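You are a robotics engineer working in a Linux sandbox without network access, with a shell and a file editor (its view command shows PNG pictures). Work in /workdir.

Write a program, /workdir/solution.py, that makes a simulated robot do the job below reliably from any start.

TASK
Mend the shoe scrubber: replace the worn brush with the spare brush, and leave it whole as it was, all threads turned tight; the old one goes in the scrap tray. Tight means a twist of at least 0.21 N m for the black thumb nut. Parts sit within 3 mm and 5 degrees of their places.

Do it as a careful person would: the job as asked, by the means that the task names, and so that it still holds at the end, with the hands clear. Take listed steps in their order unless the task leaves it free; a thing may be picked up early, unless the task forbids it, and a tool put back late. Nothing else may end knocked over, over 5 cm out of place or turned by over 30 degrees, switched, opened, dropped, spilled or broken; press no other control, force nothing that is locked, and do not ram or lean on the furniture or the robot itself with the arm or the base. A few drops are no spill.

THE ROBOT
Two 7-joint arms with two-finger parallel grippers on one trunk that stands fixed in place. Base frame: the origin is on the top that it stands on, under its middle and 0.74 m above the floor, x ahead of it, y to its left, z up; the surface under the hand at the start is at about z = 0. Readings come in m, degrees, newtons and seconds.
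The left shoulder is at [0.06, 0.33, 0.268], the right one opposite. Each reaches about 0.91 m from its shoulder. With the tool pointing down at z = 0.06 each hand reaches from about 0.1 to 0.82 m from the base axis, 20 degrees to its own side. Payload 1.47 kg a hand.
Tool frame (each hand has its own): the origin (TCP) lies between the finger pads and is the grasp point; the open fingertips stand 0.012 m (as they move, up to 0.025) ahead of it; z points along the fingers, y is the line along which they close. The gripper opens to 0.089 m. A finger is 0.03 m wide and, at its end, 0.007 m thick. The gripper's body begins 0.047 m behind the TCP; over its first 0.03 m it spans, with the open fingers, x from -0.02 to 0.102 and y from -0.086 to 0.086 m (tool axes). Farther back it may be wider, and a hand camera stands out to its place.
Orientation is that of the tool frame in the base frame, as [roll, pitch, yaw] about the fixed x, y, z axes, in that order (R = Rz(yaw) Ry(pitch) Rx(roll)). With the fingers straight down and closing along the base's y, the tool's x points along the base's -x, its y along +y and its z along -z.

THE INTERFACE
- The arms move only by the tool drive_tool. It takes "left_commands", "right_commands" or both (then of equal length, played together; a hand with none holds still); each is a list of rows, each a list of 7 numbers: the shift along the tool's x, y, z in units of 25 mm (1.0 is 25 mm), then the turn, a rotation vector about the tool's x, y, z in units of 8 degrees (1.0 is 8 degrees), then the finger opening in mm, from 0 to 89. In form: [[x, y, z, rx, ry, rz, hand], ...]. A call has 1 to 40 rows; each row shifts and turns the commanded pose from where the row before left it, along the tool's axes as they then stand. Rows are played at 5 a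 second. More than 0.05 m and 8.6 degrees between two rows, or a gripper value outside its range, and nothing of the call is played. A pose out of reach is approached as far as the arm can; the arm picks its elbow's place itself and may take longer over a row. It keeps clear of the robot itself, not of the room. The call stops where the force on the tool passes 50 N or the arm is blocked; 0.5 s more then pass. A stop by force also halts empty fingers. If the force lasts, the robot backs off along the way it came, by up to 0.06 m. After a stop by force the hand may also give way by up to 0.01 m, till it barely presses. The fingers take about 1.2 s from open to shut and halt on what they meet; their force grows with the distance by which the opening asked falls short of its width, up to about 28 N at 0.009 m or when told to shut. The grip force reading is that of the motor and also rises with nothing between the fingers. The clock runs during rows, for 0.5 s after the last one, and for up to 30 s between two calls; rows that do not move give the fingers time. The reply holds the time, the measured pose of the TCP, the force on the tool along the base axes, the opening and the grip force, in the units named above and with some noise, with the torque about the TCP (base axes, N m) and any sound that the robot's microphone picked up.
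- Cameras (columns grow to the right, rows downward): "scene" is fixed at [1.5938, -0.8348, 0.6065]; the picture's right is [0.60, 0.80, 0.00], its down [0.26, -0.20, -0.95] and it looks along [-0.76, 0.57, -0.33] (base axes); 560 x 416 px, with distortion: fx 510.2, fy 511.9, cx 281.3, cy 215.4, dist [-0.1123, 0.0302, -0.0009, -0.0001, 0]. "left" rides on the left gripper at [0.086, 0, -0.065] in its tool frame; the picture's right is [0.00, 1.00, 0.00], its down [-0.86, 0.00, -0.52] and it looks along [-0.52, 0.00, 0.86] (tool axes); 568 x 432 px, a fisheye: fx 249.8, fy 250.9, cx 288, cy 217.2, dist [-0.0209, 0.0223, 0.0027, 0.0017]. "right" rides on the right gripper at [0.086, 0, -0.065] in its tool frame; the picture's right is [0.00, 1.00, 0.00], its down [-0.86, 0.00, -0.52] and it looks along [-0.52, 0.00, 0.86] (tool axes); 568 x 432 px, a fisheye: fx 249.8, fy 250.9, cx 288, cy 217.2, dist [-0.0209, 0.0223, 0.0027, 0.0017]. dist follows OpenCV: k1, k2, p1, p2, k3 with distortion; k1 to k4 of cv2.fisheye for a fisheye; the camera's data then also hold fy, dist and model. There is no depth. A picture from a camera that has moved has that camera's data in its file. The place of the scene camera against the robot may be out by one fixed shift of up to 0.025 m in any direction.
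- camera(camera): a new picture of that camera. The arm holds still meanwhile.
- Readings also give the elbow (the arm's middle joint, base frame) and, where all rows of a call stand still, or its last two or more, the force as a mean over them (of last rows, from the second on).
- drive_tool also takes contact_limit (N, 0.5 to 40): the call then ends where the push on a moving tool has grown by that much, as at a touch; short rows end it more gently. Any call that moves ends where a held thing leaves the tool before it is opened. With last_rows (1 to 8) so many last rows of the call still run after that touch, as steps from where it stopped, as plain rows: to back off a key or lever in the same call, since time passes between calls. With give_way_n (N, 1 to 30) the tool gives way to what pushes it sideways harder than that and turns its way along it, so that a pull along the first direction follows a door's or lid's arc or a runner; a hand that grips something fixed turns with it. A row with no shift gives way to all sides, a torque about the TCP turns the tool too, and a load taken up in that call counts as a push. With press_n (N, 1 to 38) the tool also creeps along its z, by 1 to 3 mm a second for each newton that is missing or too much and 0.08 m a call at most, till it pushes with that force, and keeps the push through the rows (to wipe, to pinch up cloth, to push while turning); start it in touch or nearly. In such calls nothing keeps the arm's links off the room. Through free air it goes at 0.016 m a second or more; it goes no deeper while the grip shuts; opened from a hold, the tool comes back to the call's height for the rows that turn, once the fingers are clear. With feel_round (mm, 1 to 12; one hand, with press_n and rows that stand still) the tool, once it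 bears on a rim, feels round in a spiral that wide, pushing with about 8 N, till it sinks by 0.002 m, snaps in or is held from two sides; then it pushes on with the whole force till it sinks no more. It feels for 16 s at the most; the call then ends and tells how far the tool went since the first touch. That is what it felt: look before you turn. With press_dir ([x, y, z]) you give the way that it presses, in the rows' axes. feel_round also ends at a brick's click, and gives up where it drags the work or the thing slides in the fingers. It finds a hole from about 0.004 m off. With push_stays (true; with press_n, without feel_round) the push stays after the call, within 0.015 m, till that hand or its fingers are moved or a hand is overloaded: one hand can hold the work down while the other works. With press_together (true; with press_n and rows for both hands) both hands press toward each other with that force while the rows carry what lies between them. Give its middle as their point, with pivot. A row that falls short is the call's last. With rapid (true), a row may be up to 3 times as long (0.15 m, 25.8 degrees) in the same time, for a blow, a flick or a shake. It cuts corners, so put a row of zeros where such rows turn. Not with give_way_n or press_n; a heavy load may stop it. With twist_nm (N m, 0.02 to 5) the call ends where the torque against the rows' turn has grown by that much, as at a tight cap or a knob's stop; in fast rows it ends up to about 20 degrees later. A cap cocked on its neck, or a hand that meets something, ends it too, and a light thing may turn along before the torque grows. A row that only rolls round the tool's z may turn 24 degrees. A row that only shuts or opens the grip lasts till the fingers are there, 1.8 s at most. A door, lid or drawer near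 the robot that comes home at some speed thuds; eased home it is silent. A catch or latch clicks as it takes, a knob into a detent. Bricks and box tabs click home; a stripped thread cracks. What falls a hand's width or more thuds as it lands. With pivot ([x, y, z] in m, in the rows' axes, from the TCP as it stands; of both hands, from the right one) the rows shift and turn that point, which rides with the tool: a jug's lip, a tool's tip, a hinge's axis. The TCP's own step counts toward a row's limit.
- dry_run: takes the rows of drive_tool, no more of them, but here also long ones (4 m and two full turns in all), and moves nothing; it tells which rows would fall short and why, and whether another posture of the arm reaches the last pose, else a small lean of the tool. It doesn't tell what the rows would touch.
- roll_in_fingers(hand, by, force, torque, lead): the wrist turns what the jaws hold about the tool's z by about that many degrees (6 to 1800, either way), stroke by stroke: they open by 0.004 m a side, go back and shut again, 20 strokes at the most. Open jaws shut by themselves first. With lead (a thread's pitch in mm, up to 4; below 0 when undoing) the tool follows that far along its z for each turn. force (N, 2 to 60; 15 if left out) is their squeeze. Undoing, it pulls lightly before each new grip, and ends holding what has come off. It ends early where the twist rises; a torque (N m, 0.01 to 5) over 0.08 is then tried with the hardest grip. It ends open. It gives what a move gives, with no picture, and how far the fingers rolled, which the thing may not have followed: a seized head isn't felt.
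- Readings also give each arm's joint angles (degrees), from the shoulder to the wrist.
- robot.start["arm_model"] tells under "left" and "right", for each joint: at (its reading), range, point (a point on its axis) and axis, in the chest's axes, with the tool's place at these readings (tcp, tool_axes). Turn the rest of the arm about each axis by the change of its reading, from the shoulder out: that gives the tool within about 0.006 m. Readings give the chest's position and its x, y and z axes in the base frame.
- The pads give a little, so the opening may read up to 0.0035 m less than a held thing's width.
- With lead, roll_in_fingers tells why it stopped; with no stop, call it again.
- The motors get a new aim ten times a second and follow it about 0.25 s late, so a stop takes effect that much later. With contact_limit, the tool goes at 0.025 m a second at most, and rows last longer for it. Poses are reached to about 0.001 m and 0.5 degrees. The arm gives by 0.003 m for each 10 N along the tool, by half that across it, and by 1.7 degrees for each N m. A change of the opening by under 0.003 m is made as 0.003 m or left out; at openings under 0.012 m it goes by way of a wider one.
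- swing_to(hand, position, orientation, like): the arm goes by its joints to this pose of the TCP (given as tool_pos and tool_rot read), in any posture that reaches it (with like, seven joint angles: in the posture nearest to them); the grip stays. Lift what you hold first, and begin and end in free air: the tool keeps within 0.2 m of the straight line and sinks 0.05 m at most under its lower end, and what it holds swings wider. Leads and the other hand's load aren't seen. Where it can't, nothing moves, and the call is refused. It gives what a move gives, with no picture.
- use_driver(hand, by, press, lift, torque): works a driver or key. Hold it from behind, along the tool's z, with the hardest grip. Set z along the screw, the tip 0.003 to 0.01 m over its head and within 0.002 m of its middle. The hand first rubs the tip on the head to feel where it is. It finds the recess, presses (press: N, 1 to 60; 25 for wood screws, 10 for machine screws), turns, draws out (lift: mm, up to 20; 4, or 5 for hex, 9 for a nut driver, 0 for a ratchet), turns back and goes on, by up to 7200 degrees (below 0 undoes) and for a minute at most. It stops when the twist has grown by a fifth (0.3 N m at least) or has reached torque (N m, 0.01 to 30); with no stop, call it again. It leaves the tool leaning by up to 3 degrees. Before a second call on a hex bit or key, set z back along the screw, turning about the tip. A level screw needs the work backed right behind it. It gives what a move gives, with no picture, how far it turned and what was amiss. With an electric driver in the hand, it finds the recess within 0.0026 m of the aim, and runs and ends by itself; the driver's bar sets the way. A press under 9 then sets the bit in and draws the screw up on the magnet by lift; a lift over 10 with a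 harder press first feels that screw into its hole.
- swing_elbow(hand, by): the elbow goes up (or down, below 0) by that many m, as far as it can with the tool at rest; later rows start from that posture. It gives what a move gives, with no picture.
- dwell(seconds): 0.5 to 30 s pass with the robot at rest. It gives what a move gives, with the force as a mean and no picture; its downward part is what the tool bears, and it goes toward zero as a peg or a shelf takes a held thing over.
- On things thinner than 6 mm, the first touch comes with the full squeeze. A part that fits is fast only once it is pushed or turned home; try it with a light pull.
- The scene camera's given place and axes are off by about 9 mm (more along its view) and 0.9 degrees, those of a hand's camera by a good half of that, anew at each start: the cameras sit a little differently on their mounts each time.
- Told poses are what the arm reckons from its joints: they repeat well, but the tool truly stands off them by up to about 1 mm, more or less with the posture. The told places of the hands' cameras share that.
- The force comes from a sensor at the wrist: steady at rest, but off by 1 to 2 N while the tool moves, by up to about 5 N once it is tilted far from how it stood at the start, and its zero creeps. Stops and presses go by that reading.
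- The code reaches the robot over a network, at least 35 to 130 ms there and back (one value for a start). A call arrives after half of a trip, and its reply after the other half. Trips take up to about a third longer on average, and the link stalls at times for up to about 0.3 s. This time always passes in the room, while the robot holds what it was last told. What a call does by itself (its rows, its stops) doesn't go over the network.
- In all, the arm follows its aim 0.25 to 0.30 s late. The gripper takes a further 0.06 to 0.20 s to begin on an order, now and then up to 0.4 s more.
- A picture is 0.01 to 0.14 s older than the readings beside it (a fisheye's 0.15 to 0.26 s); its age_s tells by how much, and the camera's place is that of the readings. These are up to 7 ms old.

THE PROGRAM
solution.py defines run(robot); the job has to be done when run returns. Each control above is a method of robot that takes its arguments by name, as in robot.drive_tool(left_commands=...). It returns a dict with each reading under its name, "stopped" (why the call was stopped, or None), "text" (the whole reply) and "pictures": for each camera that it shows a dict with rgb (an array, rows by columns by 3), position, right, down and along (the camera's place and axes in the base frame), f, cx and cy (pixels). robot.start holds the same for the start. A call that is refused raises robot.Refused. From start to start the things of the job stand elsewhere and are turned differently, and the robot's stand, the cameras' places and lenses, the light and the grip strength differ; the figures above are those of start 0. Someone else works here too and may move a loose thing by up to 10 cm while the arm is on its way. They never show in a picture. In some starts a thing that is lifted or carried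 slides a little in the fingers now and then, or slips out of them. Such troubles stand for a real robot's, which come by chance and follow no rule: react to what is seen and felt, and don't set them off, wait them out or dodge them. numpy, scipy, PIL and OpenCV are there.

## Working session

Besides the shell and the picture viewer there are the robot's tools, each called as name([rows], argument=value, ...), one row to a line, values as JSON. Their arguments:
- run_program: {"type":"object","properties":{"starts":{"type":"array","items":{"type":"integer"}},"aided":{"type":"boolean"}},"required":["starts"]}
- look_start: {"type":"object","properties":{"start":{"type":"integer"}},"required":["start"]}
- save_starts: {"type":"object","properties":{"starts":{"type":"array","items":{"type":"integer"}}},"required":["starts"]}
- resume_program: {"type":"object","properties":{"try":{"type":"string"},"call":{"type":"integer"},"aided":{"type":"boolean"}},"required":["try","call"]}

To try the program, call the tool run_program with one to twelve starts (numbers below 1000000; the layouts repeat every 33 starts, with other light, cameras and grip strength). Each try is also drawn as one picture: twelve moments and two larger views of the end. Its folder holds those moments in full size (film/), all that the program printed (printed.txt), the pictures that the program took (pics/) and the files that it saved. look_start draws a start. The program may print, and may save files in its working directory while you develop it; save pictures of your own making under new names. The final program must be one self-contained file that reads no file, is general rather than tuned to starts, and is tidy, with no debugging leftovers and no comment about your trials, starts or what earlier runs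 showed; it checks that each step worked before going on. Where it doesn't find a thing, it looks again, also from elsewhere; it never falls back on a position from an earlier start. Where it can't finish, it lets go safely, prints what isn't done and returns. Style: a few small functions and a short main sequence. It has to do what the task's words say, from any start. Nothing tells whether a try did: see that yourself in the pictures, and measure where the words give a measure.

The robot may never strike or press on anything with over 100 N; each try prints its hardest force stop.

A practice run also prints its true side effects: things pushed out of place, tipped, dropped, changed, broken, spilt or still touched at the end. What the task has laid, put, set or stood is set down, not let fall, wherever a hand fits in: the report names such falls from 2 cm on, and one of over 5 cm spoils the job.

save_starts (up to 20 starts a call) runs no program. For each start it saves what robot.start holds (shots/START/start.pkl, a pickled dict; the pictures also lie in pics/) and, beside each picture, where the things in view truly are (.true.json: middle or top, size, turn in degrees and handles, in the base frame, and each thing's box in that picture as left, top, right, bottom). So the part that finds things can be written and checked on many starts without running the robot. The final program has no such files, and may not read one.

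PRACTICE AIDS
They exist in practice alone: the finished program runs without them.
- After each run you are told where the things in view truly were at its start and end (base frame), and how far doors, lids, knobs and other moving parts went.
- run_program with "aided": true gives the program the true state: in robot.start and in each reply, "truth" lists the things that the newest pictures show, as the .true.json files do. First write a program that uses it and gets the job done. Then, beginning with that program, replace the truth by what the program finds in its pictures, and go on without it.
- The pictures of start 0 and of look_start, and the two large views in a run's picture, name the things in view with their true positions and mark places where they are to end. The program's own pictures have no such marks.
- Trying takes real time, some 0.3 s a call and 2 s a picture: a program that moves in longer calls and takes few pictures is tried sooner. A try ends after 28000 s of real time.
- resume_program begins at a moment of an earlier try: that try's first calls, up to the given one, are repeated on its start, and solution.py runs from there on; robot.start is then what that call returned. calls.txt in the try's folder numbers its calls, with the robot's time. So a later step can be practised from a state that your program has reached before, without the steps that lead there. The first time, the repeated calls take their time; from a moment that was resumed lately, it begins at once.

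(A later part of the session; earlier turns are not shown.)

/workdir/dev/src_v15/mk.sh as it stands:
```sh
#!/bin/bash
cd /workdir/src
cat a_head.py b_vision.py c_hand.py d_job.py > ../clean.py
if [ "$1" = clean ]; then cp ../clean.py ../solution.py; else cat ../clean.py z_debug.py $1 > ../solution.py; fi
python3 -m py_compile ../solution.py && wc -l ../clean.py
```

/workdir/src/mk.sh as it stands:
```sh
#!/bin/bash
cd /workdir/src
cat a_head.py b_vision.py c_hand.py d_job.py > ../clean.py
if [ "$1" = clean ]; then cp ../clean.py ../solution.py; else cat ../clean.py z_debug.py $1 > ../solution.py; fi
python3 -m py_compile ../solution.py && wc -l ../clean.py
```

```bash
cd /workdir/src; cat d_job.py
```

```text
# ---------------------------------------------------------------- the bench

TABLE = frame(0.5, 0.1)
LOOKOUTS = [(0.36, 0.36), (0.36, -0.22), (0.3, 0.1), (0.55, -0.2), (0.35, 0.6), (0.3, -0.4)]    # left and right by turns


class Bench:
    """What is where on the table, and how the hands get about over it."""

    def __init__(self, robot):
        self.hands = [Hand(robot, 'left', 1), Hand(robot, 'right', -1)]
        self.lookouts = [(self.hands[k % 2], frame(*place)) for k, place in enumerate(LOOKOUTS)]
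        self.nuts = [make_nut(yaw) for yaw in (0, 180)]
        self.side_brushes = [make_side_brush(yaw) for yaw in (0, 180)]
        self.worn, self.spare = make_sole_brush('worn brush', 'brown'), make_sole_brush('spare brush', 'yellow')
        self.spare.level = False
        self.scrubber = Thing('scrubber', BASE)
        self.scrubber.parts = [*self.nuts, *self.side_brushes, self.worn]
        self.tray, self.leaflet = Thing('scrap tray', TRAY), Thing('leaflet', LEAFLET, (0,))
        self.stand = Thing('robot', STAND)
        self.stand.pose = np.eye(4)
        self.grid = floor_grid(TABLE[:2, 3], 0.6, 0.01)
        self.bare = None    # the cells of the grid where the table top is seen

    def things(self, but=()):
        """All that stands on the table by itself."""
        skipped = [*but, *self.scrubber.parts, *(hand.load for hand in self.hands)]
        return [thing for thing in (self.stand, self.leaflet, self.scrubber, self.tray, self.worn, self.spare,
                                    *self.nuts, *self.side_brushes) if thing.pose is not None and thing not in skipped]

    def holder(self, part):
        return self.scrubber if part in self.scrubber.parts else part

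    def pose_of(self, part):
        return self.scrubber.pose @ part.seat if part in self.scrubber.parts else part.pose

    def host(self, part):
        return self.tray if part is self.worn else self.scrubber

    def places(self, part):
        """The poses at which a part may end."""
        if part is self.worn:
            return [self.tray.pose @ frame(x, y, 0.004, turn)
                    for x in (0, -0.018, 0.018) for y in (0, -0.016, 0.016) for turn in part.turns]
        return [self.scrubber.pose @ part.seat @ frame(yaw=turn) for turn in part.turns]

    def hand_with(self, part):
        return next((hand for hand in self.hands if hand.load is part), None)

    def gaps(self, poses, balls, but=()):
        """For each ball that rides on the tool, its least gap to the things round it at any of the poses."""
        middles = np.array([moved(pose, balls[:, :3]) for pose in poses])
        return np.min([distance(moved(inv(thing.pose), middles), thing.solids) for thing in self.things(but)],
                      axis=(0, 1)) - balls[:, 3]

    def effort(self, hand, pose, width=0.06, but=()):
        """How awkward and how cramped a pose is; infinite if the hand cannot come down to it."""
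        strain, balls = hand.strain(pose), hand_balls(width)
        if strain == np.inf or (moved(pose, balls[:-8, :3])[:, 2] < balls[:-8, 3]).any():
            return np.inf
        gaps = self.gaps([pose, at_height(pose, max(HOVER, pose[2, 3]))], balls, but)
        if gaps[:-8].min() < 0:
            return np.inf
        return strain + (max(0.03 - gaps.min(), 0) / 0.012) ** 2 + 4000 * (0.001 - gaps).clip(0).sum()

    def travel(self, hand, goal):
        """Fly to a pose in free air, no higher than needed, with the other hand out of the way."""
        for other in self.hands:
            if other is not hand and apart(other.pose, other.home) > 0.02:
                other.go_home()
        if not hand.load and abs(hand.reading('joint angles')[4]) > 65:
            hand.go_home()
        self.fly(hand, goal)

    def fly(self, hand, goal):
        hand.rise()
        balls = hand_balls()
        if hand.load:
            balls = np.r_[balls, np.pad(moved(hand.held, hand.load.skin[::3]), ((0, 0), (0, 1)))]
        for height in (0, 0.27, HIGH):
            if self.gaps([at_height(pose, max(pose[2, 3], height)) for pose in hand.path(goal)], balls).min() > 0.025:
                break
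        hand.rise(height)
        hand.follow(hand.path(at_height(goal, max(goal[2, 3], height))), rapid=not hand.load)
        if height > goal[2, 3]:
            hand.move(goal)
        if norm(change(hand.pose, goal) / [1, 1, 1, 5, 5, 5]) > 0.02:
            raise Mishap(f'the {hand.name} hand did not get where it was sent')

    def look_round(self, hand, place, height, lean=0.0):
        """Three views from over a place, each facing another way."""
        views = []
        for wind in np.array([1, 0, -1]) * np.copysign(110, hand.wind(hand.pose)):
            poses = [hand.wound(hand.vantage(place, z), wind, lean) for z in np.arange(height, HIGH + 0.05, 0.04)]
            self.travel(hand, next((pose for pose in poses if self.gaps([pose], hand_balls()).min() > 0.02), poses[-1]))
            views.append(hand.look())
        return views

    def vacant(self, thing, pose):
        """Whether a thing could be at a pose without being inside another."""
        middle = np.r_[(thing.solids[0].low + thing.solids[0].high) / 2, 0.003]
        return not isinstance(thing, Part) or self.gaps([pose], middle[None], but=[thing, self.tray])[0] > 0

    def candidates(self, views, thing, near, radius, stance=np.eye(4)):
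        """Likely poses of a thing in a stance, with their scores."""
        found = search(views, colour_marks(placed(thing.solids, stance)), thing.turns, near, radius)
        return [(score, pose @ stance) for score, pose in found if self.vacant(thing, pose @ stance)]

    def guesses(self, views, part, near, radius):
        """Poses from which to begin fitting a part that may lie in any way, on the table or on other things."""
        for stance in part.stances:
            found = [candidate for height in (0.005, 0.03, 0.06, 0.09)
                     for candidate in self.candidates(views, part, near, radius, raised(stance, height))]
            for _ in range(2):
                if found:
                    best = max(found, key=lambda candidate: candidate[0])[1]
                    found = [candidate for candidate in found if apart(candidate[1], best) > 0.03]
                    yield from part.variations(best)

    def footing(self, part, pose):
        """How far a part at this pose would hang in the air or sink into the table."""
        lowest = moved(pose, part.skin)[:, 2].min()
        return min(abs(lowest), self.gaps([pose], np.pad(part.skin, ((0, 0), (0, 1))), but=[part]).min() - min(lowest, 0))

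    def survey(self):
        """Find the scrubber, the spare, the tray, the leaflet and the bare table, from more places if need be."""
        views = []
        for hand in self.hands:
            hand.go_home()
        for first in range(0, len(self.lookouts), 2):
            for hand, place in self.lookouts[first:first + 2]:
                views += self.look_round(hand, place, HIGH + 0.03, lean=-15)
                found = search(views[-3:], leaflet_marks(), self.leaflet.turns, TABLE, 0.6, 0.008)
                if self.leaflet.pose is None and found and found[0][0] > 0.68:
                    self.leaflet.pose = found[0][1]
            for thing, least in ((self.scrubber, 0.25), (self.tray, 0.4), (self.spare, 0.4)):
                found = self.candidates(views, thing, TABLE, 0.6)
                thing.pose = found[0][1] if found and found[0][0] > least else None
            missing = [thing.name for thing in (self.scrubber, self.tray, self.spare) if thing.pose is None]
            if not missing and self.leaflet.pose is not None:
                break
        if missing:
            raise Trouble(f'the {" and the ".join(missing)} cannot be found')
        self.bare = (colour_map(views, 'pale', self.grid)[0] > 0.6) & (self.grid[..., 0] > 0.08)

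    def calibrate(self, hand):
        """Learn how the camera sits on the hand from three views of the scrubber."""
        if apart(frame(*hand.vantage(self.scrubber.pose, HOVER)), self.scrubber.pose) < 0.11:
            views = self.look_round(hand, self.scrubber.pose, HOVER)
            found = self.candidates(views, self.scrubber, self.scrubber.pose, 0.13)
            if found:
                self.scrubber.pose = found[0][1]
            pose, share = fit(views, self.scrubber.solids, self.scrubber.pose, FLAT, calibrate=True)
            if share < 0.5:
                hand.mount = np.eye(4)
                raise Mishap('the views of the scrubber do not agree')
            self.scrubber.pose, hand.calibrated = pose, True

    def sight(self, views, thing, place, radius):
        """Find a thing afresh in the views, within some way of a place. Tells whether it is there."""
        near = frame(*place[:2, 3], 0, heading(thing.pose))
        if thing.level:
            fits = (fit(views, thing.solids, at_height(guess, thing.pose[2, 3]), FLAT)
                    for _, guess in self.candidates(views, thing, near, radius)[:3])
        else:
            fits = sorted((fit(views, thing.solids, guess, ASKEW) for guess in self.guesses(views, thing, near, radius)),
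                          key=lambda result: 20 * self.footing(thing, result[0]) - result[1])
        for pose, share in fits:
            if share > 0.4 and self.vacant(thing, pose):
                thing.pose = pose
                return True
        return False

    def locate(self, hand, thing):
        """Measure where a thing is from over it; if it is gone, look for it from higher up and from elsewhere."""
        if thing.level and self.sight([hand.look()], thing, thing.pose, 0.12):
            return
        thing.level = not isinstance(thing, Part)
        if self.sight(self.look_round(hand, thing.pose, HOVER), thing, thing.pose, 0.1):
            if tilt(thing.pose) < 4 and abs(thing.pose[2, 3]) < 0.003:
                thing.pose, thing.level = frame(*thing.pose[:2, 3], 0, heading(thing.pose)), True
            return
        for looker, place in [(hand, thing.pose), *self.lookouts]:
            if self.sight(self.look_round(looker, place, HIGH), thing, place, 0.3):
                raise Mishap(f'the {thing.name} is not where it was')
        raise Trouble(f'the {thing.name} cannot be found')

    def confirm(self, view, thing):
        """Refine a thing's pose from close by."""
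        pose, share = fit([view], thing.solids, thing.pose, FLAT, FINE)
        if share < 0.3:
            raise Mishap(f'the {thing.name} has been moved')
        thing.pose = pose

    def nearest_hand(self, part):
        return min((hand for hand in self.hands if hand.calibrated),
                   key=lambda hand: apart(frame(*hand.vantage(part.pose, HOVER)), part.pose) + apart(hand.pose, part.pose) / 20)

    def parking_places(self, hand):
        """Poses on clear table for the hand's load, with room for the fingers, the nearest and roomiest first."""
        part, clear = hand.load, self.bare.copy()
        for thing in self.things():
            clear &= distance(moved(inv(thing.pose), self.grid + [0, 0, 0.012]), thing.solids) > 0.009
        room = ndimage.distance_transform_edt(np.pad(clear, 1))[1:-1, 1:-1] * 0.01
        stance = part.resting(hand.grasp.tipped)
        jaws = moved(inv(hand.held), np.array([[0, side * (hand.width / 2 + 0.02), 0] for side in (1, -1)]))
        footprint = np.r_[moved(stance, np.r_[jaws, part.skin]), part.skin]
        reach = norm(self.grid[..., :2] - hand.shoulder[:2], axis=-1)
        way = norm(self.grid[..., :2] - hand.pose[:2, 3], axis=-1)
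        places = []
        for yaw in range(0, 360, 15):
            shifts = np.round(moved(frame(yaw=yaw), footprint)[:, :2] / 0.01).astype(int)
            least = np.min([np.roll(room, -shift, (0, 1)) for shift in np.unique(shifts, axis=0)], axis=0)
            cost = way / 0.1 + (0.05 - least).clip(0) / (0.01 if hand.grasp.regular else 0.003) + ((reach - 0.42) / 0.2) ** 2
            cost[(least < 0.02) | (reach < 0.24) | (reach > 0.64)] = np.inf
            for i, j in np.argwhere((cost == ndimage.minimum_filter(cost, 5)) & (cost < np.inf)):
                pose = frame(*self.grid[i, j], yaw) @ stance
                places.append((cost[i, j] + self.effort(hand, pose @ inv(hand.held), hand.width + 0.012), pose))
        return [pose for cost, pose in sorted(places, key=lambda place: place[0]) if cost < np.inf]

    def best_place(self, hand, part, grasp):
        """The effort of putting a part into the handiest of its places with this grasp, and that place's number."""
        if not grasp.regular:
            return np.inf, None
        return min((self.effort(hand, place @ grasp.pose, but=[part, self.host(part)]) + 0.02 * number, number)
                   for number, place in enumerate(self.places(part)))

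    def best_grasp(self, part, pose):
        """The hand and grasp that take a part at a pose most easily, and whether they also reach its place."""
        options = []
        for hand in self.hands:
            for grasp in part.grasps:
                if hand.calibrated and tilt(pose @ grasp.pose) > (179 if part in self.scrubber.parts else 133):
                    taking = self.effort(hand, pose @ grasp.pose, grasp.width + 0.019, but=[self.holder(part)])
                    if taking < np.inf:
                        leaving = self.best_place(hand, part, grasp)[0]
                        detour = 40 + 0.15 * (180 - tilt(grasp.pose)) + 0.1 * tilt(grasp.tipped)
                        options.append((taking + min(leaving, detour) + 10 * grasp.failures, hand, grasp, leaving < np.inf))
        return min(options, key=lambda option: option[0])[1:] if options else (None, None, False)


# ---------------------------------------------------------------- the steps of the job

def check_load(hand, view):
    """Measure how the load sits in the fingers."""
    pose, share = fit([view], hand.load.solids, view.tool @ hand.gripped, SLIDE, in_hand=True)
    if share > 0.3:
        hand.held = inv(view.tool) @ pose


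def approach(bench, part):
    """Choose a hand and a grasp, and bring the open fingers to just over the part. Returns those two."""
    holder = bench.holder(part)
    if not holder.level:
        bench.locate(bench.nearest_hand(part), part)
    hand, grasp, _ = bench.best_grasp(part, bench.pose_of(part))
    if hand is None:
        raise Trouble(f'no hand can get at the {part.name}')
    hand.opening = grasp.width + 0.019
    planned = drawn_back(bench.pose_of(part) @ grasp.pose, 0.045)
    bench.travel(hand, at_height(planned, HOVER))
    if holder.level:
        bench.locate(hand, holder)
    goal = drawn_back(bench.pose_of(part) @ grasp.pose, 0.045)
    if apart(goal, planned) > 0.04 or norm(change(planned, goal)[3:]) > 0.3:
        raise Mishap(f'the {part.name} has been moved')
    bench.travel(hand, at_height(goal, HOVER))
    if hand.creep(goal):
        grasp.failures += 1
        raise Mishap(f'something is in the way over the {part.name}')
    bench.confirm(hand.look(), holder)
    return hand, grasp


def take(bench, part):
    """Grip a part, free it and lift it. Returns the hand that has it."""
    hand, grasp = approach(bench, part)
    seated = part in bench.scrubber.parts
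    goal = bench.pose_of(part) @ grasp.pose
    hand.move(drawn_back(goal, 0.045))
    if hand.creep(goal, 5):
        hand.move(drawn_back(hand.pose, 0.002))
    short = hand.pose[2, 3] - goal[2, 3]
    if short < 0.01:
        hand.grip(grasp.width - 0.016)
    if short >= 0.01 or abs(hand.width - grasp.width) > (0.004 if grasp.regular else 0.007):
        grasp.failures += 1
        hand.grip(grasp.width + 0.019)
        hand.move(drawn_back(hand.pose, 0.045))
        raise Mishap(f'the fingers did not get round the {part.name}')
    held = inv(drawn_back(goal, short)) @ bench.pose_of(part)
    if seated and part.threaded:
        unscrew(bench, hand, part)
    if seated:
        bench.scrubber.parts.remove(part)
    hand.load, hand.grasp, hand.gripped, hand.held = part, grasp, held, held
    start = hand.pose
    if hand.creep(raised(start, max(part.entry * seated, 0.02)), 15):
        grasp.failures += 1
        hand.creep(start)
        hand.let_go()
        part.level = False
        raise Mishap(f'the {part.name} does not come away')
    hand.rise()
    return hand


def set_down(bench, hand, pose):
    """Lower the load till it rests at a pose, and let go of it."""
    part = hand.load
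    bench.travel(hand, at_height(pose @ inv(hand.held), HOVER))
    check_load(hand, hand.look())
    goal = pose @ inv(hand.held)
    hand.move(at_height(goal, HOVER))
    doubt = 0.007 if hand.grasp.regular else 0.014
    touched = hand.creep(raised(goal, doubt), 5) or hand.creep(raised(goal, -doubt), 4, speed=0.008)
    if not touched or hand.pose[2, 3] > goal[2, 3] + doubt:
        bench.bare &= norm(bench.grid - pose[:3, 3], axis=-1) > 0.05
        raise Mishap(f'the {part.name} found no footing')
    if not hand.grasp.regular:
        hand.move(raised(hand.pose, 0.002))
    hand.let_go()
    part.pose, part.level = pose, hand.grasp.regular


def park(bench, hand):
    """Put the load on clear table, where it can be taken again and brought to its place."""
    part = hand.load
    for pose in bench.parking_places(hand)[:80]:
        upright = frame(*pose[:2, 3], 0, np.degrees(np.arctan2(pose[1, 0], pose[0, 0])))
        if bench.best_grasp(part, upright)[2]:
            set_down(bench, hand, pose)
            return bench.locate(hand, part)
    raise Trouble(f'there is no room to put the {part.name} down')


def bring(bench, part):
    """Carry a part to over its place, changing the grip on the way if need be. Returns the hand and the place's number."""
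    for _ in range(TRIES):
        hand = bench.hand_with(part) or take(bench, part)
        effort, choice = bench.best_place(hand, part, hand.grasp)
        if effort == np.inf:
            park(bench, hand)
            continue
        planned = at_height(bench.places(part)[choice] @ inv(hand.held), HOVER)
        aside = 0.12 if bench.host(part) is bench.tray else 0       # the load would hide the tray
        bench.travel(hand, min((planned @ frame(y=y) for y in (aside, -aside)), key=lambda pose: bench.effort(hand, pose)))
        bench.locate(hand, bench.host(part))
        goal = bench.places(part)[choice] @ inv(hand.held)
        if apart(goal, planned) < 0.02 and abs(wrap(heading(goal) - heading(planned))) < 10:
            return hand, choice
    raise Trouble(f'the {part.name} cannot be brought to its place')


def stroke_range(bench, hand):
    """The wrist's turns between which the hand can swing round a nut without meeting anything."""
    ends = []
    for way in (-1, 1):
        wind = np.clip(hand.wind(hand.pose), -141, 141)
        while abs(wind) < 141 or wind * way < 0:
            further = np.clip(wind + 12 * way, -141, 141)
            if bench.gaps([hand.wound(hand.pose[:3, 3], further)], hand_balls(), [bench.scrubber]).min() < 0.012:
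                break
            wind = further
        ends.append(wind)
    return ends


def swing_back(hand, nut, wind):
    """Open the fingers round a nut on its stud and turn the wrist to where the next stroke begins."""
    centring = hand.yield_step()
    hand.grip(NUT_WIDTH + 0.011)
    hand.spin(wind - hand.wind(hand.pose), nut.seat[2, 3] + 0.028 - hand.pose[2, 3], centring)


def unscrew(bench, hand, nut):
    """Undo a gripped nut, stroke by stroke, till a light pull lifts it off its stud."""
    first, last = stroke_range(bench, hand)
    for _ in range(int(12 * 360 / (last - first + 20))):
        angle = max(last - hand.wind(hand.pose), 0)
        hand.twist(angle)
        nut.seat[2, 3] = min(nut.seat[2, 3] + LEAD * angle / 360, THREAD_TOP)
        if nut.seat[2, 3] == THREAD_TOP and not hand.creep(raised(hand.pose, 0.008), 4, speed=0.005):
            return
        swing_back(hand, nut, first)
        hand.grip(NUT_WIDTH - 0.012)
    raise Trouble('a thumb nut does not come off')


def tighten(hand, room, slack):
    """Turn a gripped nut on in small steps, by `room` degrees at most. Tells whether it bears the full twist."""
    twists = []
    for _ in range(int(room / 4)):
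        hand.twist(-4, row=8)
        twists.append(hand.reading('torque')[2] - slack)
        if len(twists) >= 3 and np.mean(twists[-3:]) >= TIGHT:
            return True
        if len(twists) >= 12 and np.mean(twists[-8:]) < 0.05:
            break
    return False


def screw_on(bench, hand, nut):
    """Run a nut down its stud, slowly towards the end, and tighten it."""
    last, first = stroke_range(bench, hand)
    for _ in range(int(12 * 360 / (first - last + 20))):
        start = hand.wind(hand.pose)
        met = hand.twist(min(last - start, 0), row=ROLL if nut.seat[2, 3] > NUT_SEAT + 1.2 * LEAD else 8, twist_nm=0.1)
        nut.seat[2, 3] = max(nut.seat[2, 3] + LEAD * (hand.wind(hand.pose) - start) / 360, NUT_SEAT)
        swing_back(hand, nut, first)
        slack = hand.reading('torque')[2]
        hand.grip(NUT_WIDTH - 0.012)
        if met and tighten(hand, first - last, slack):
            nut.seat[2, 3] = NUT_SEAT
            hand.grip(NUT_WIDTH + 0.014)
            return hand.rise()
    raise Trouble('a thumb nut does not get tight')


def line_up(bench, hand, choice, height):
    """Hold the load true over its seat, judged by one picture of both. Returns the tool's pose when it is home."""
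    for _ in range(3):
        goal = bench.places(hand.load)[choice] @ inv(hand.held)
        if hand.creep(raised(goal, height)):
            raise Mishap(f'something is in the way of the {hand.load.name}')
        view = hand.look()
        check_load(hand, view)
        bench.confirm(view, bench.scrubber)
        goal = bench.places(hand.load)[choice] @ inv(hand.held)
        if apart(goal, hand.pose) < 0.0007 and norm(change(hand.pose, goal)[3:]) < 0.012:
            break
    return goal


def slide_home(hand, goal):
    """Lower the load on to its pins or stud, feeling for the hole if it lands beside it. Tells whether it is home."""
    for tries_left in (2, 1, 0):
        if not hand.creep(raised(goal, 0.004), 7, speed=0.015):
            hand.creep(raised(goal, -0.004), 7, speed=0.006)
        short = hand.pose[2, 3] - goal[2, 3]
        if short < 0.0027 or not tries_left:
            return short < 0.0027
        if short > 0.6 * hand.load.entry:
            hand.drive([STILL] * 2, press_n=8, feel_round=4)
        else:
            hand.drive([STILL] * 8, press_n=12)
        goal = at_height(hand.pose, goal[2, 3])


def take_off(bench, part):
    """Take a part off the scrubber and stand it on the table."""
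    for _ in range(TRIES):
        park(bench, bench.hand_with(part) or take(bench, part))
        if part.level:
            return
    raise Trouble(f'the {part.name} does not stay upright')


def scrap(bench, part):
    hand, choice = bring(bench, part)
    set_down(bench, hand, bench.places(part)[choice])
    bench.locate(hand, bench.tray)
    bench.locate(hand, part)
    if not in_tray(bench, part):
        raise Mishap(f'the {part.name} is not in the scrap tray')


def in_tray(bench, part):
    ends = moved(inv(bench.tray.pose) @ part.pose, np.array([[-0.08, 0, 0], [0.08, 0, 0]]))
    return distance(ends, TRAY).max() < 0.004


def put_on(bench, part):
    hand, choice = bring(bench, part)
    check_load(hand, hand.look())
    height = 0.035 if part is bench.spare else STUD_TOP + 0.008 - part.seat[2, 3]
    if not slide_home(hand, line_up(bench, hand, choice, height)):
        hand.creep(raised(hand.pose, height), 15)
        park(bench, hand)
        raise Mishap(f'the {part.name} did not go home')
    bench.scrubber.parts.append(part)
    if part.threaded:
        hand.load = None
        screw_on(bench, hand, part)
    else:
        hand.let_go()


def persist(step, bench, subject):
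    """Do a step of the job, beginning it anew from what is then to be seen whenever it goes wrong."""
    for tries_left in reversed(range(TRIES)):
        try:
            return step(bench, subject)
        except Mishap as mishap:
            if not tries_left:
                raise
            print(f'Trying again: {mishap}.')


def withdraw(bench):
    """Put down whatever is still held, and take the hands away."""
    for hand in bench.hands:
        try:
            if hand.load:
                hand.rise()
                set_down(bench, hand, (bench.parking_places(hand) or [at_height(hand.pose @ hand.held, 0)])[0])
        except Trouble:
            if hand.load:
                hand.let_go()
        hand.grip(0.08)
        hand.go_home()


def run(robot):
    bench = Bench(robot)
    steps = [*((take_off, part, f'taking off a {part.name}') for part in bench.nuts + bench.side_brushes),
             (scrap, bench.worn, 'putting the worn brush in the scrap tray'),
             (put_on, bench.spare, 'fitting the spare brush'),
             *((put_on, part, f'putting back a {part.name}') for part in bench.side_brushes + bench.nuts)]
    try:
        bench.survey()
        for hand in reversed(bench.hands):
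            persist(Bench.calibrate, bench, hand)
        while steps:
            persist(steps[0][0], bench, steps[0][1])
            steps.pop(0)
        print('The scrubber is mended.')
    except (Trouble, robot.Refused) as trouble:
        print(f'Stopped: {trouble}. Not done: {", ".join(step[2] for step in steps)}.')
    withdraw(bench)
```

```bash
cd /workdir/src; cat z_debug.py; cat p10.py
```

```text
# ======== debug wrapper
import sys, pickle, time, traceback
_run=run; _L=None; _shots=[]; _B=[None]; _truth=[[]]; _hook=[None]
def _show(T): return '(%.1f %.1f %.1f|%.1f %.1f %.1f)'%(*(T[:3,3]*1000),*Rotation.from_matrix(T[:3,:3]).as_euler('xyz',degrees=True))
def _log(*a): print(*a,file=_L); _L.flush()
def _tr(name):
    key={'thumb nut':'black thumb nut','side brush':'green side brush','scrubber':'shoe scrubber base','xx':'scrap'}.get(name,name)
    return [(t.get('centre'),t.get('yaw'),t.get('tilt')) for t in _truth[0] if t['name']==key]
class _R:
    def __init__(s,r): s.r=r; s.start=r.start; s.Refused=r.Refused; s.n=0; s.t=0
    def camera(s,camera):
        o=s.r.camera(camera=camera); s.n+=1
        if o.get('truth'): _truth[0]=o['truth']
        h=[h for h in _B[0].hands if h.name==camera][0]
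        _shots.append(dict(tag=sys._getframe(2).f_code.co_name,cam=camera,pic=o['pictures'][camera],state={k:v for k,v in {**h.readings,**o}.items() if k!='pictures'},mount=h.mount.copy(),load=h.load and h.load.name,held=h.held))
        _log('  #%d t%.0f look %d %s'%(s.n,s.t,len(_shots)-1,_shots[-1]['tag'])); return o
    def swing_to(s,**k):
        try: o=s.r.swing_to(**k)
        except s.Refused as e: _log('REFUSED',e,k); raise
        s.n+=1; s.t=o['clock']; h=k['hand']
        _log('  #%d t%.0f %s swing'%(s.n,s.t,h[0]),np.round(np.array(o[h+'_tool_pos'])*1000,1).tolist(),o[h+'_tool_rot'],'q',[round(x) for x in o[h+'_joint angles']],o['stopped']); return o
    def drive_tool(s,**k):
        h='left' if 'left_commands' in k else 'right'
        o=_hook[0](s,h,k) if _hook[0] else None
        if o is None: o=s.r.drive_tool(**k); s.n+=1
        s.t=o['clock']
        f=sys._getframe(2); names=[]
        while f and len(names)<3:
            if f.f_code.co_name not in('follow','move','w','travel'): names.append(f.f_code.co_name)
            f=f.f_back
        note=' | '.join(l for l in o['text'].split('\n') if l and not l.startswith(('left_','right_','chest','clock','stops so far')) and 'joints allow' not in l and not l.startswith('head pan'))
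        _log('  #%d t%.0f %s %s n%d'%(s.n,s.t,h[0],'<'.join(names),len(k[h+'_commands'])),np.round(np.array(o[h+'_tool_pos'])*1000,1).tolist(),o[h+'_tool_rot'],'F',o[h+'_wrist_force'],'Tz',o[h+'_torque'][2],'w',o[h+'_gripper_width'],'q',[round(x) for x in o[h+'_joint angles']],note[:330])
        return o
def _wrap(owner,name,after=None):
    fn=owner[name] if isinstance(owner,dict) else getattr(owner,name)
    def w(*a,**k):
        if after is None: _log('>>',name,[getattr(x,'name','') for x in a[1:3]])
        try: r=fn(*a,**k)
        except Trouble as e:
            if not getattr(e,'seen',0): _log('!!',name,repr(e)); e.seen=1
            raise
        if after: after(r,*a,**k)
        return r
    if isinstance(owner,dict): owner[name]=w
    else: setattr(owner,name,w)
_sights=[]
def _all(b): return [b.stand,b.leaflet,b.scrubber,b.tray,b.worn,b.spare,*b.nuts,*b.side_brushes]
def _state(b): return dict(poses=[t.pose for t in _all(b)],parts=[_all(b).index(p) for p in b.scrubber.parts],loads=[h.load and _all(b).index(h.load) for h in b.hands])
def run(robot):
    global _L
    _L=open('log.txt','w'); G=globals()
    for n in ('take','park','set_down','scrap','put_on','take_off','unscrew','screw_on','slide_home','withdraw'): _wrap(G,n)
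    _wrap(G,'approach',lambda r,b,p:_log('   grasp',p.name,r[0].name,_show(r[1].pose),'regular' if r[1].regular else 'tipped '+_show(r[1].tipped)))
    _wrap(Bench,'__init__',lambda r,b,*a:_B.__setitem__(0,b))
    _wrap(Bench,'survey',lambda r,b:_log('survey',[(t.name,_show(t.pose)) for t in b.things()]))
    _wrap(Bench,'calibrate',lambda r,b,h:_log('mount',h.name,_show(h.mount)))
    _wrap(G,'fit',lambda r,v,s,g,p,*a,**k:p is ASKEW or _log('   fit',sys._getframe(2).f_code.co_name,len(v),_show(g),'->',_show(r[0]),'share %.2f'%r[1]))
    _wrap(G,'check_load',lambda r,h,v:_log('   held',_show(h.held),_tr(h.load.name)))
    _wrap(Bench,'sight',lambda r,b,v,t,pl,rad:(_log('   sight',t.name,r,_show(t.pose),_tr(t.name)),_sights.append(dict(last=len(_shots),n=len(v),name=t.name,place=pl,radius=rad,ok=r,level=t.level,pose=t.pose,truth=_tr(t.name),state=_state(b),index=_all(b).index(t)))))
    try: _run(_R(robot))
    except Exception: _log(traceback.format_exc()); print(traceback.format_exc()[-600:])
    finally:
        pickle.dump(_shots,open('shots.pkl','wb')); pickle.dump(_sights,open('sights.pkl','wb')); pickle.dump(getattr(_B[0],'bare',None),open('bare.pkl','wb'))

# forced drops
_D=dict(rng=None,left=0,when=None,lift=None,count={},maxper=1,tilt=70,prob=0.6,stop=True)
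def _dropper(s,h,k):
    b=_B[0]; hand=[x for x in b.hands if x.name==h][0]; D=_D
    if D['rng'] is None: D['rng']=np.random.default_rng(int(abs(hash(s.start['pictures']['left']['rgb'].sum()))))
    rng=D['rng']
    if not hand.load or not hand.grasp.regular: return
    names=[]; f=sys._getframe(1)
    while f: names.append(f.f_code.co_name); f=f.f_back
    if 'withdraw' in names: return
    if D['lift'] is not hand.gripped:
        D['lift']=hand.gripped; n=D['count'].get(id(hand.load),0)
        D['when']=('rise' if rng.random()<.3 else 'fly') if n<D['maxper'] and rng.random()<D['prob'] else None
    rows=k[h+'_commands']
    if D['when'] and D['when'] in names[:5] and len(rows)>3:
        D['count'][id(hand.load)]=D['count'].get(id(hand.load),0)+1
        cut=int(len(rows)*(rng.uniform(.6,1) if D['when']=='rise' else rng.uniform(.3,1))); w=rows[0][6]
        extra=[]
        if D['when']=='fly':
            ang=rng.uniform(0,D['tilt']); ax=rng.uniform(0,6.28) if hand.load.threaded else rng.choice([0,np.pi])+rng.normal()*.15
            n=int(ang/8)+1; extra=[[0,0,0,np.cos(ax)*ang/8/n,np.sin(ax)*ang/8/n,0,w]]*n
        D['when']=None
        s.r.drive_tool(**{h+'_commands':(rows[:max(cut,1)]+extra)[:40]})
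        s.r.drive_tool(**{h+'_commands':[[0,0,0,0,0,0,min(w+40,89)]]*4})
        o=s.r.drive_tool(**{h+'_commands':[[0,0,0,0,0,0,w]]*8+[[0,0,0,-r[3],-r[4],0,w] for r in extra]}); s.n+=3
        o['stopped']='the held thing left the tool'; _log('DROP',hand.load.name,'tilt',len(extra)*8)
        return o
_hook[0]=_dropper
_put_on=put_on
def put_on(bench,part):
    if _D['stop'] and part is not bench.spare: raise Trouble('probe ends')
    return _put_on(bench,part)
```

```bash
cd /workdir/src; ./mk.sh p10.py; cat ../lg
```

```text
1202 ../clean.py
#!/bin/bash
# lg run from-pattern count width
awk -v p="$2" '$0 ~ p {f=1} f' runs/$1/log.txt | head -${3:-40} | sed -E -e 's/ q \[[^]]*\]//' -e 's/stopped in row [0-9]+ \((left|right) hand\): the force on the tool changed by as much as was asked.*/TOUCH/' -e 's/<persist//; s/<run//; s/stops so far: [0-9]+, the hardest at [0-9]+ N( \| )?//' | cut -c1-${4:-200}
```

run_program(starts=[2,3,4,6], aided=true)

```text
start 2: the program ran to its end; ended at 537 s after 282 calls; force stops 0; side effects: none; picture: runs/016_start2/film.png
truly, at the start (base frame, m): shoe scrubber base middle [0.324, 0.174, 0.048], turned -138.0 degrees; spare brush middle [0.4, 0.565, 0.025], turned -159.0 degrees; yellow sole brush middle [0.275, 0.229, 0.023], turned -138.0 degrees; yellow sole brush middle [0.373, 0.119, 0.023], turned -138.0 degrees; green side brush middle [0.391, 0.233, 0.052], turned 42.0 degrees; green side brush middle [0.257, 0.115, 0.052], turned -138.0 degrees; black thumb nut middle [0.405, 0.246, 0.093], turned -138.0 degrees; black thumb nut middle [0.243, 0.102, 0.094], turned -138.0 degrees; worn brush middle [0.324, 0.174, 0.023], turned -138.0 degrees; scrap top [0.422, -0.138, 0.004], turned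 -99.0 degrees; shoe scrubber leaflet middle [0.615, 0.146, 0.133], turned -89.0 degrees; scrap tray middle [0.422, -0.138, 0.018], turned -99.0 degrees; brush rest middle [0.378, 0.472, 0.008], turned -101.0 degrees
truly, at the end (base frame, m): shoe scrubber base middle [0.324, 0.174, 0.048], turned -138.0 degrees; spare brush middle [0.405, 0.566, 0.025], turned -160.0 degrees; yellow sole brush middle [0.275, 0.229, 0.023], turned -138.0 degrees; yellow sole brush middle [0.373, 0.118, 0.023], turned -139.0 degrees; green side brush middle [0.668, 0.349, 0.032], turned -81.0 degrees; green side brush middle [0.258, 0.115, 0.052], turned -139.0 degrees; black thumb nut middle [0.48, 0.449, 0.011], turned -9.0 degrees; black thumb nut middle [0.201, -0.039, 0.011], turned -142.0 degrees; worn brush middle [0.323, 0.174, 0.023], turned -138.0 degrees; scrap top [0.422, -0.138, 0.004], turned -99.0 degrees
Trying again: the thumb nut slipped out of the fingers.
Trying again: the fingers did not get round the thumb nut.
Trying again: the thumb nut slipped out of the fingers.
Trying again: the side brush slipped out of the fingers.
Trying again: the side brush found no footing.
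Trying again: the side brush found no footing.
Trying again: the side brush slipped out of the fingers.
Trying again: the side brush is not where it was.
Trying again: the side brush is not where it was.
Trying again: the side brush is not where it was.
Stopped: the side brush is not where it was. Not done: taking off a side brush, taking off a side brush, putting the worn brush in the scrap tray, fitting the spare brush, putting back a side brush, putting back a side brush, putting back a thumb nut, putting back a thumb nut.

start 3: the program ran to its end; ended at 511 s after 263 calls; force stops 0; side effects: none; picture: runs/016_start3/film.png
truly, at the start (base frame, m): shoe scrubber base middle [0.288, 0.125, 0.048], turned -78.0 degrees; spare brush middle [0.388, 0.509, 0.03], turned 53.0 degrees; yellow sole brush middle [0.216, 0.11, 0.023], turned -78.0 degrees; yellow sole brush middle [0.361, 0.14, 0.023], turned -78.0 degrees; green side brush middle [0.27, 0.212, 0.052], turned 102.0 degrees; green side brush middle [0.306, 0.038, 0.052], turned -78.0 degrees; black thumb nut middle [0.266, 0.231, 0.093], turned -78.0 degrees; black thumb nut middle [0.31, 0.019, 0.094], turned -78.0 degrees; worn brush middle [0.288, 0.125, 0.023], turned -78.0 degrees; scrap top [0.397, -0.179, 0.004], turned -109.0 degrees; scrap tray middle [0.397, -0.179, 0.018], turned -109.0 degrees; shoe scrubber leaflet middle [0.626, 0.186, 0.133], turned -92.0 degrees
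truly, at the end (base frame, m): shoe scrubber base middle [0.288, 0.125, 0.048], turned -78.0 degrees; spare brush middle [0.288, 0.125, 0.023], turned -78.0 degrees; yellow sole brush middle [0.216, 0.11, 0.023], turned -78.0 degrees; yellow sole brush middle [0.361, 0.14, 0.023], turned -78.0 degrees; green side brush middle [0.556, 0.553, 0.031], turned 150.0 degrees; green side brush middle [0.257, 0.555, 0.031], turned -45.0 degrees; black thumb nut middle [0.438, 0.27, 0.011], turned 87.0 degrees; black thumb nut middle [0.29, -0.089, 0.011], turned 20.0 degrees; worn brush middle [0.398, -0.176, 0.02], turned -109.0 degrees; scrap top [0.397, -0.179, 0.004], turned -109.0 degrees
Trying again: the worn brush slipped out of the fingers.
Trying again: the worn brush is not where it was.
Stopped: probe ends. Not done: putting back a side brush, putting back a side brush, putting back a thumb nut, putting back a thumb nut.

start 4: the program ran to its end; ended at 1676 s after 946 calls; force stops 0; side effects: none; picture: runs/016_start4/film.png
truly, at the start (base frame, m): shoe scrubber base middle [0.223, 0.034, 0.048], turned -90.0 degrees; spare brush middle [0.374, 0.384, 0.028], turned 106.0 degrees; yellow sole brush middle [0.149, 0.034, 0.023], turned -90.0 degrees; yellow sole brush middle [0.297, 0.035, 0.023], turned -90.0 degrees; green side brush middle [0.223, 0.123, 0.052], turned 90.0 degrees; green side brush middle [0.223, -0.055, 0.052], turned -90.0 degrees; black thumb nut middle [0.222, 0.142, 0.093], turned -90.0 degrees; black thumb nut middle [0.223, -0.074, 0.094], turned -90.0 degrees; worn brush middle [0.223, 0.034, 0.023], turned -90.0 degrees; scrap top [0.367, -0.29, 0.004], turned -68.0 degrees; scrap tray middle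 [0.367, -0.29, 0.018], turned -68.0 degrees; shoe scrubber leaflet middle [0.563, 0.134, 0.133], turned -94.0 degrees; brush rest middle [0.353, 0.31, 0.008], turned -93.0 degrees
truly, at the end (base frame, m): shoe scrubber base middle [0.223, 0.034, 0.048], turned -90.0 degrees; spare brush middle [0.371, 0.379, 0.029], turned 109.0 degrees; yellow sole brush middle [0.149, 0.034, 0.023], turned -90.0 degrees; yellow sole brush middle [0.297, 0.034, 0.023], turned -90.0 degrees; green side brush middle [0.553, 0.535, 0.032], turned 82.0 degrees; green side brush middle [0.569, -0.227, 0.031], turned -45.0 degrees; black thumb nut middle [0.454, 0.43, 0.011], turned 63.0 degrees; black thumb nut middle [0.446, -0.138, 0.011], turned -57.0 degrees; worn brush middle [0.223, 0.034, 0.023], turned -90.0 degrees; scrap top [0.362, -0.291, 0.004], turned -67.0 degrees
Trying again: the side brush slipped out of the fingers.
Trying again: the fingers did not get round the side brush.
Trying again: the fingers did not get round the side brush.
Trying again: the fingers did not get round the side brush.
Trying again: the fingers did not get round the side brush.
Trying again: the side brush slipped out of the fingers.
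Trying again: the side brush slipped out of the fingers.
Trying again: the side brush slipped out of the fingers.
Trying again: the side brush has been moved.
Trying again: the side brush slipped out of the fingers.
Trying again: the fingers did not get round the side brush.
Trying again: the side brush slipped out of the fingers.
Trying again: the side brush has been moved.
Stopped: the side brush has been moved. Not done: taking off a side brush, putting the worn brush in the scrap tray, fitting the spare brush, putting back a side brush, putting back a side brush, putting back a thumb nut, putting back a thumb nut.

start 6: the program ran to its end; ended at 304 s after 149 calls; force stops 0; side effects: ss right is still touched; picture: runs/016_start6/film.png
truly, at the start (base frame, m): shoe scrubber base middle [0.246, 0.177, 0.048], turned -87.0 degrees; spare brush middle [0.386, 0.547, 0.03], turned -177.0 degrees; yellow sole brush middle [0.172, 0.174, 0.023], turned -87.0 degrees; yellow sole brush middle [0.32, 0.181, 0.023], turned -87.0 degrees; green side brush middle [0.241, 0.266, 0.052], turned 93.0 degrees; green side brush middle [0.25, 0.089, 0.052], turned -87.0 degrees; black thumb nut middle [0.24, 0.285, 0.093], turned -87.0 degrees; black thumb nut middle [0.251, 0.069, 0.094], turned -87.0 degrees; worn brush middle [0.246, 0.177, 0.023], turned -87.0 degrees; scrap top [0.427, -0.148, 0.004], turned -89.0 degrees; shoe scrubber leaflet middle [0.587, 0.228, 0.133], turned -93.0 degrees; brush rest middle [0.388, 0.507, 0.008], turned -96.0 degrees; scrap tray middle [0.427, -0.148, 0.018], turned -89.0 degrees
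truly, at the end (base frame, m): shoe scrubber base middle [0.246, 0.177, 0.048], turned -87.0 degrees; spare brush middle [0.386, 0.547, 0.03], turned -177.0 degrees; yellow sole brush middle [0.172, 0.174, 0.023], turned -87.0 degrees; yellow sole brush middle [0.32, 0.181, 0.023], turned -87.0 degrees; green side brush middle [0.241, 0.266, 0.052], turned 93.0 degrees; green side brush middle [0.251, 0.088, 0.167], turned -87.0 degrees; black thumb nut middle [0.4, 0.34, 0.011], turned 95.0 degrees; black thumb nut middle [0.289, -0.038, 0.011], turned 31.0 degrees; worn brush middle [0.246, 0.177, 0.023], turned -87.0 degrees; scrap top [0.427, -0.148, 0.004], turned -89.0 degrees; scrap tray middle [0.427, -0.148, 0.018], turned -89.0 degrees; shoe scrubber leaflet middle [0.587, 0.228, 0.133], turned -93.0 degrees
Stopped: row 7 steps farther than a row can; nothing moved. Not done: taking off a side brush, taking off a side brush, putting the worn brush in the scrap tray, fitting the spare brush, putting back a side brush, putting back a side brush, putting back a thumb nut, putting back a thumb nut.
ve
    self.readings = self.robot.drive_tool(**{f'{self.name}_commands': rows[first:first + 40]}, **limits)
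                    ~~~~~~~~~~~~~~~~~~~~~^^^^^^^^^^^^^^^^^^^^^^^^^^^^^^^^^^^^^^^^^^^^^^^^^^^^^^^^^^^^^^^
  File "solution.py", line 1229, in drive_tool
    if o is None: o=s.r.drive_tool(**k); s.n+=1
                    ~~~~~~~~~~~~~~^^^^^
    return self._answer()
           ~~~~~~~~~~~~^^
Refused: row 7 steps farther than a row can; nothing moved
```

```bash
cd /workdir; tail -40 runs/016_start6/log.txt | cut -c1-230 | head -30
```

```text
  File "solution.py", line 1264, in run
    try: _run(_R(robot))
         ~~~~^^^^^^^^^^^
  File "solution.py", line 1202, in run
    withdraw(bench)
    ~~~~~~~~^^^^^^^
  File "solution.py", line 1242, in w
    try: r=fn(*a,**k)
           ~~^^^^^^^^
  File "solution.py", line 1178, in withdraw
    set_down(bench, hand, (bench.parking_places(hand) or [at_height(hand.pose @ hand.held, 0)])[0])
    ~~~~~~~~^^^^^^^^^^^^^^^^^^^^^^^^^^^^^^^^^^^^^^^^^^^^^^^^^^^^^^^^^^^^^^^^^^^^^^^^^^^^^^^^^^^^^^^
  File "solution.py", line 1242, in w
    try: r=fn(*a,**k)
           ~~^^^^^^^^
  File "solution.py", line 983, in set_down
    bench.travel(hand, at_height(pose @ inv(hand.held), HOVER))
    ~~~~~~~~~~~~^^^^^^^^^^^^^^^^^^^^^^^^^^^^^^^^^^^^^^^^^^^^^^^
  File "solution.py", line 745, in travel
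    self.fly(hand, goal)
    ~~~~~~~~^^^^^^^^^^^^
  File "solution.py", line 756, in fly
    hand.follow(hand.path(at_height(goal, max(goal[2, 3], height))), rapid=not hand.load)
    ~~~~~~~~~~~^^^^^^^^^^^^^^^^^^^^^^^^^^^^^^^^^^^^^^^^^^^^^^^^^^^^^^^^^^^^^^^^^^^^^^^^^^
  File "solution.py", line 598, in follow
    return self.drive(steps + [STILL], **limits)
           ~~~~~~~~~~^^^^^^^^^^^^^^^^^^^^^^^^^^^
  File "solution.py", line 587, in drive
    self.readings = self.robot.drive_tool(**{f'{self.name}_commands': rows[first:first + 40]}, **limits)
                    ~~~~~~~~~~~~~~~~~~~~~^^^^^^^^^^^^^^^^^^^^^^^^^^^^^^^^^^^^^^^^^^^^^^^^^^^^^^^^^^^^^^^
```

```bash
cd /workdir; grep -E "DROP|!!|sight|grasp|>> " runs/016_start2/log.txt | grep -v "sight scrubber" | cut -c1-260
```

```text
>> take_off ['thumb nut']
>> take ['thumb nut']
   grasp thumb nut left (0.0 0.0 28.0|180.0 0.0 -60.0) regular
>> unscrew ['left', 'thumb nut']
>> park ['left']
>> set_down ['left', '']
   sight thumb nut True (479.2 449.4 0.0|0.0 0.0 75.0) [([0.48, 0.449, 0.011], -9.0, 0), ([0.243, 0.102, 0.094], -138.0, 0)]
>> take_off ['thumb nut']
>> take ['thumb nut']
   grasp thumb nut left (0.0 0.0 28.0|180.0 0.0 90.0) regular
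>> unscrew ['left', 'thumb nut']
>> park ['left']
>> set_down ['left', '']
DROP thumb nut tilt 8
!! set_down Mishap('the thumb nut slipped out of the fingers')
>> take_off ['thumb nut']
>> take ['thumb nut']
   sight thumb nut True (213.2 74.7 18.2|-179.1 -2.3 -0.0) [([0.48, 0.449, 0.011], -9.0, 0), ([0.214, 0.074, 0.011], -75.0, 180)]
   grasp thumb nut left (-2.7 1.5 -8.3|0.0 -30.0 150.0) tipped (0.0 0.0 0.0|99.9 59.6 -81.4)
!! take Mishap('the fingers did not get round the thumb nut')
>> take_off ['thumb nut']
>> take ['thumb nut']
   sight thumb nut True (214.1 74.9 19.2|-177.7 0.2 179.1) [([0.48, 0.449, 0.011], -9.0, 0), ([0.214, 0.074, 0.011], -75.0, 180)]
   grasp thumb nut left (2.7 -1.5 -8.3|0.0 -30.0 -30.0) tipped (0.0 0.0 0.0|-99.9 -59.6 98.6)
!! take Mishap('the thumb nut slipped out of the fingers')
>> take_off ['thumb nut']
>> take ['thumb nut']
   sight thumb nut True (207.2 -43.6 -0.1|0.0 0.3 -0.0) [([0.48, 0.449, 0.011], -9.0, 0), ([0.206, -0.044, 0.011], -128.0, 0)]
   sight thumb nut True (205.9 -43.6 0.0|0.0 0.0 -0.0) [([0.48, 0.449, 0.011], -9.0, 0), ([0.206, -0.044, 0.011], -128.0, 0)]
   grasp thumb nut left (0.0 0.0 28.0|180.0 0.0 -60.0) regular
>> park ['left']
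>> set_down ['left', '']
   sight thumb nut True (200.2 -39.2 0.0|0.0 0.0 -15.0) [([0.48, 0.449, 0.011], -9.0, 0), ([0.201, -0.039, 0.011], -142.0, 0)]
>> take_off ['side brush']
>> take ['side brush']
   grasp side brush left (0.0 -22.0 54.0|180.0 0.0 -0.0) regular
>> park ['left']
>> set_down ['left', '']
DROP side brush tilt 0
!! set_down Mishap('the side brush slipped out of the fingers')
>> take_off ['side brush']
>> take ['side brush']
   sight side brush True (384.3 223.9 96.9|87.4 -5.7 -34.7) [([0.364, 0.198, 0.072], 47.0, 90), ([0.258, 0.115, 0.052], -139.0, 0)]
   grasp side brush left (-40.0 -3.0 30.0|90.0 -0.0 -0.0) tipped (0.0 0.0 0.0|35.0 0.0 0.0)
>> park ['left']
>> set_down ['left', '']
!! set_down Mishap('the side brush found no footing')
>> take_off ['side brush']
>> park ['left']
>> set_down ['left', '']
!! set_down Mishap('the side brush found no footing')
>> take_off ['side brush']
>> park ['left']
>> set_down ['left', '']
!! set_down Mishap('the side brush slipped out of the fingers')
>> take_off ['side brush']
>> take ['side brush']
   sight side brush False (591.2 554.9 0.0|0.0 0.0 0.0) [([0.668, 0.349, 0.032], -81.0, 97), ([0.258, 0.115, 0.052], -139.0, 0)]
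   sight side brush True (384.0 262.3 95.1|-109.0 12.9 134.0) [([0.668, 0.349, 0.032], -81.0, 97), ([0.258, 0.115, 0.052], -139.0, 0)]
!! approach Mishap('the side brush is not where it was')
>> take_off ['side brush']
>> take ['side brush']
   sight side brush False (384.0 262.3 95.1|-109.0 12.9 134.0) [([0.668, 0.349, 0.032], -81.0, 97), ([0.258, 0.115, 0.052], -139.0, 0)]
   sight side brush True (405.7 465.0 53.5|92.2 2.5 -100.9) [([0.668, 0.349, 0.032], -81.0, 97), ([0.258, 0.115, 0.052], -139.0, 0)]
!! approach Mishap('the side brush is not where it was')
>> take_off ['side brush']
>> take ['side brush']
   sight side brush False (405.7 465.0 53.5|92.2 2.5 -100.9) [([0.668, 0.349, 0.032], -81.0, 97), ([0.258, 0.115, 0.052], -139.0, 0)]
   sight side brush True (308.8 172.3 29.4|-99.0 -2.0 129.5) [([0.668, 0.349, 0.032], -81.0, 97), ([0.258, 0.115, 0.052], -139.0, 0)]
!! approach Mishap('the side brush is not where it was')
>> take_off ['side brush']
>> take ['side brush']
   sight side brush False (308.8 172.3 29.4|-99.0 -2.0 129.5) [([0.668, 0.349, 0.032], -81.0, 97), ([0.258, 0.115, 0.052], -139.0, 0)]
   sight side brush True (41.3 -122.8 122.8|77.6 -14.7 -73.7) [([0.668, 0.349, 0.032], -81.0, 97), ([0.258, 0.115, 0.052], -139.0, 0)]
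!! approach Mishap('the side brush is not where it was')
>> withdraw []
```

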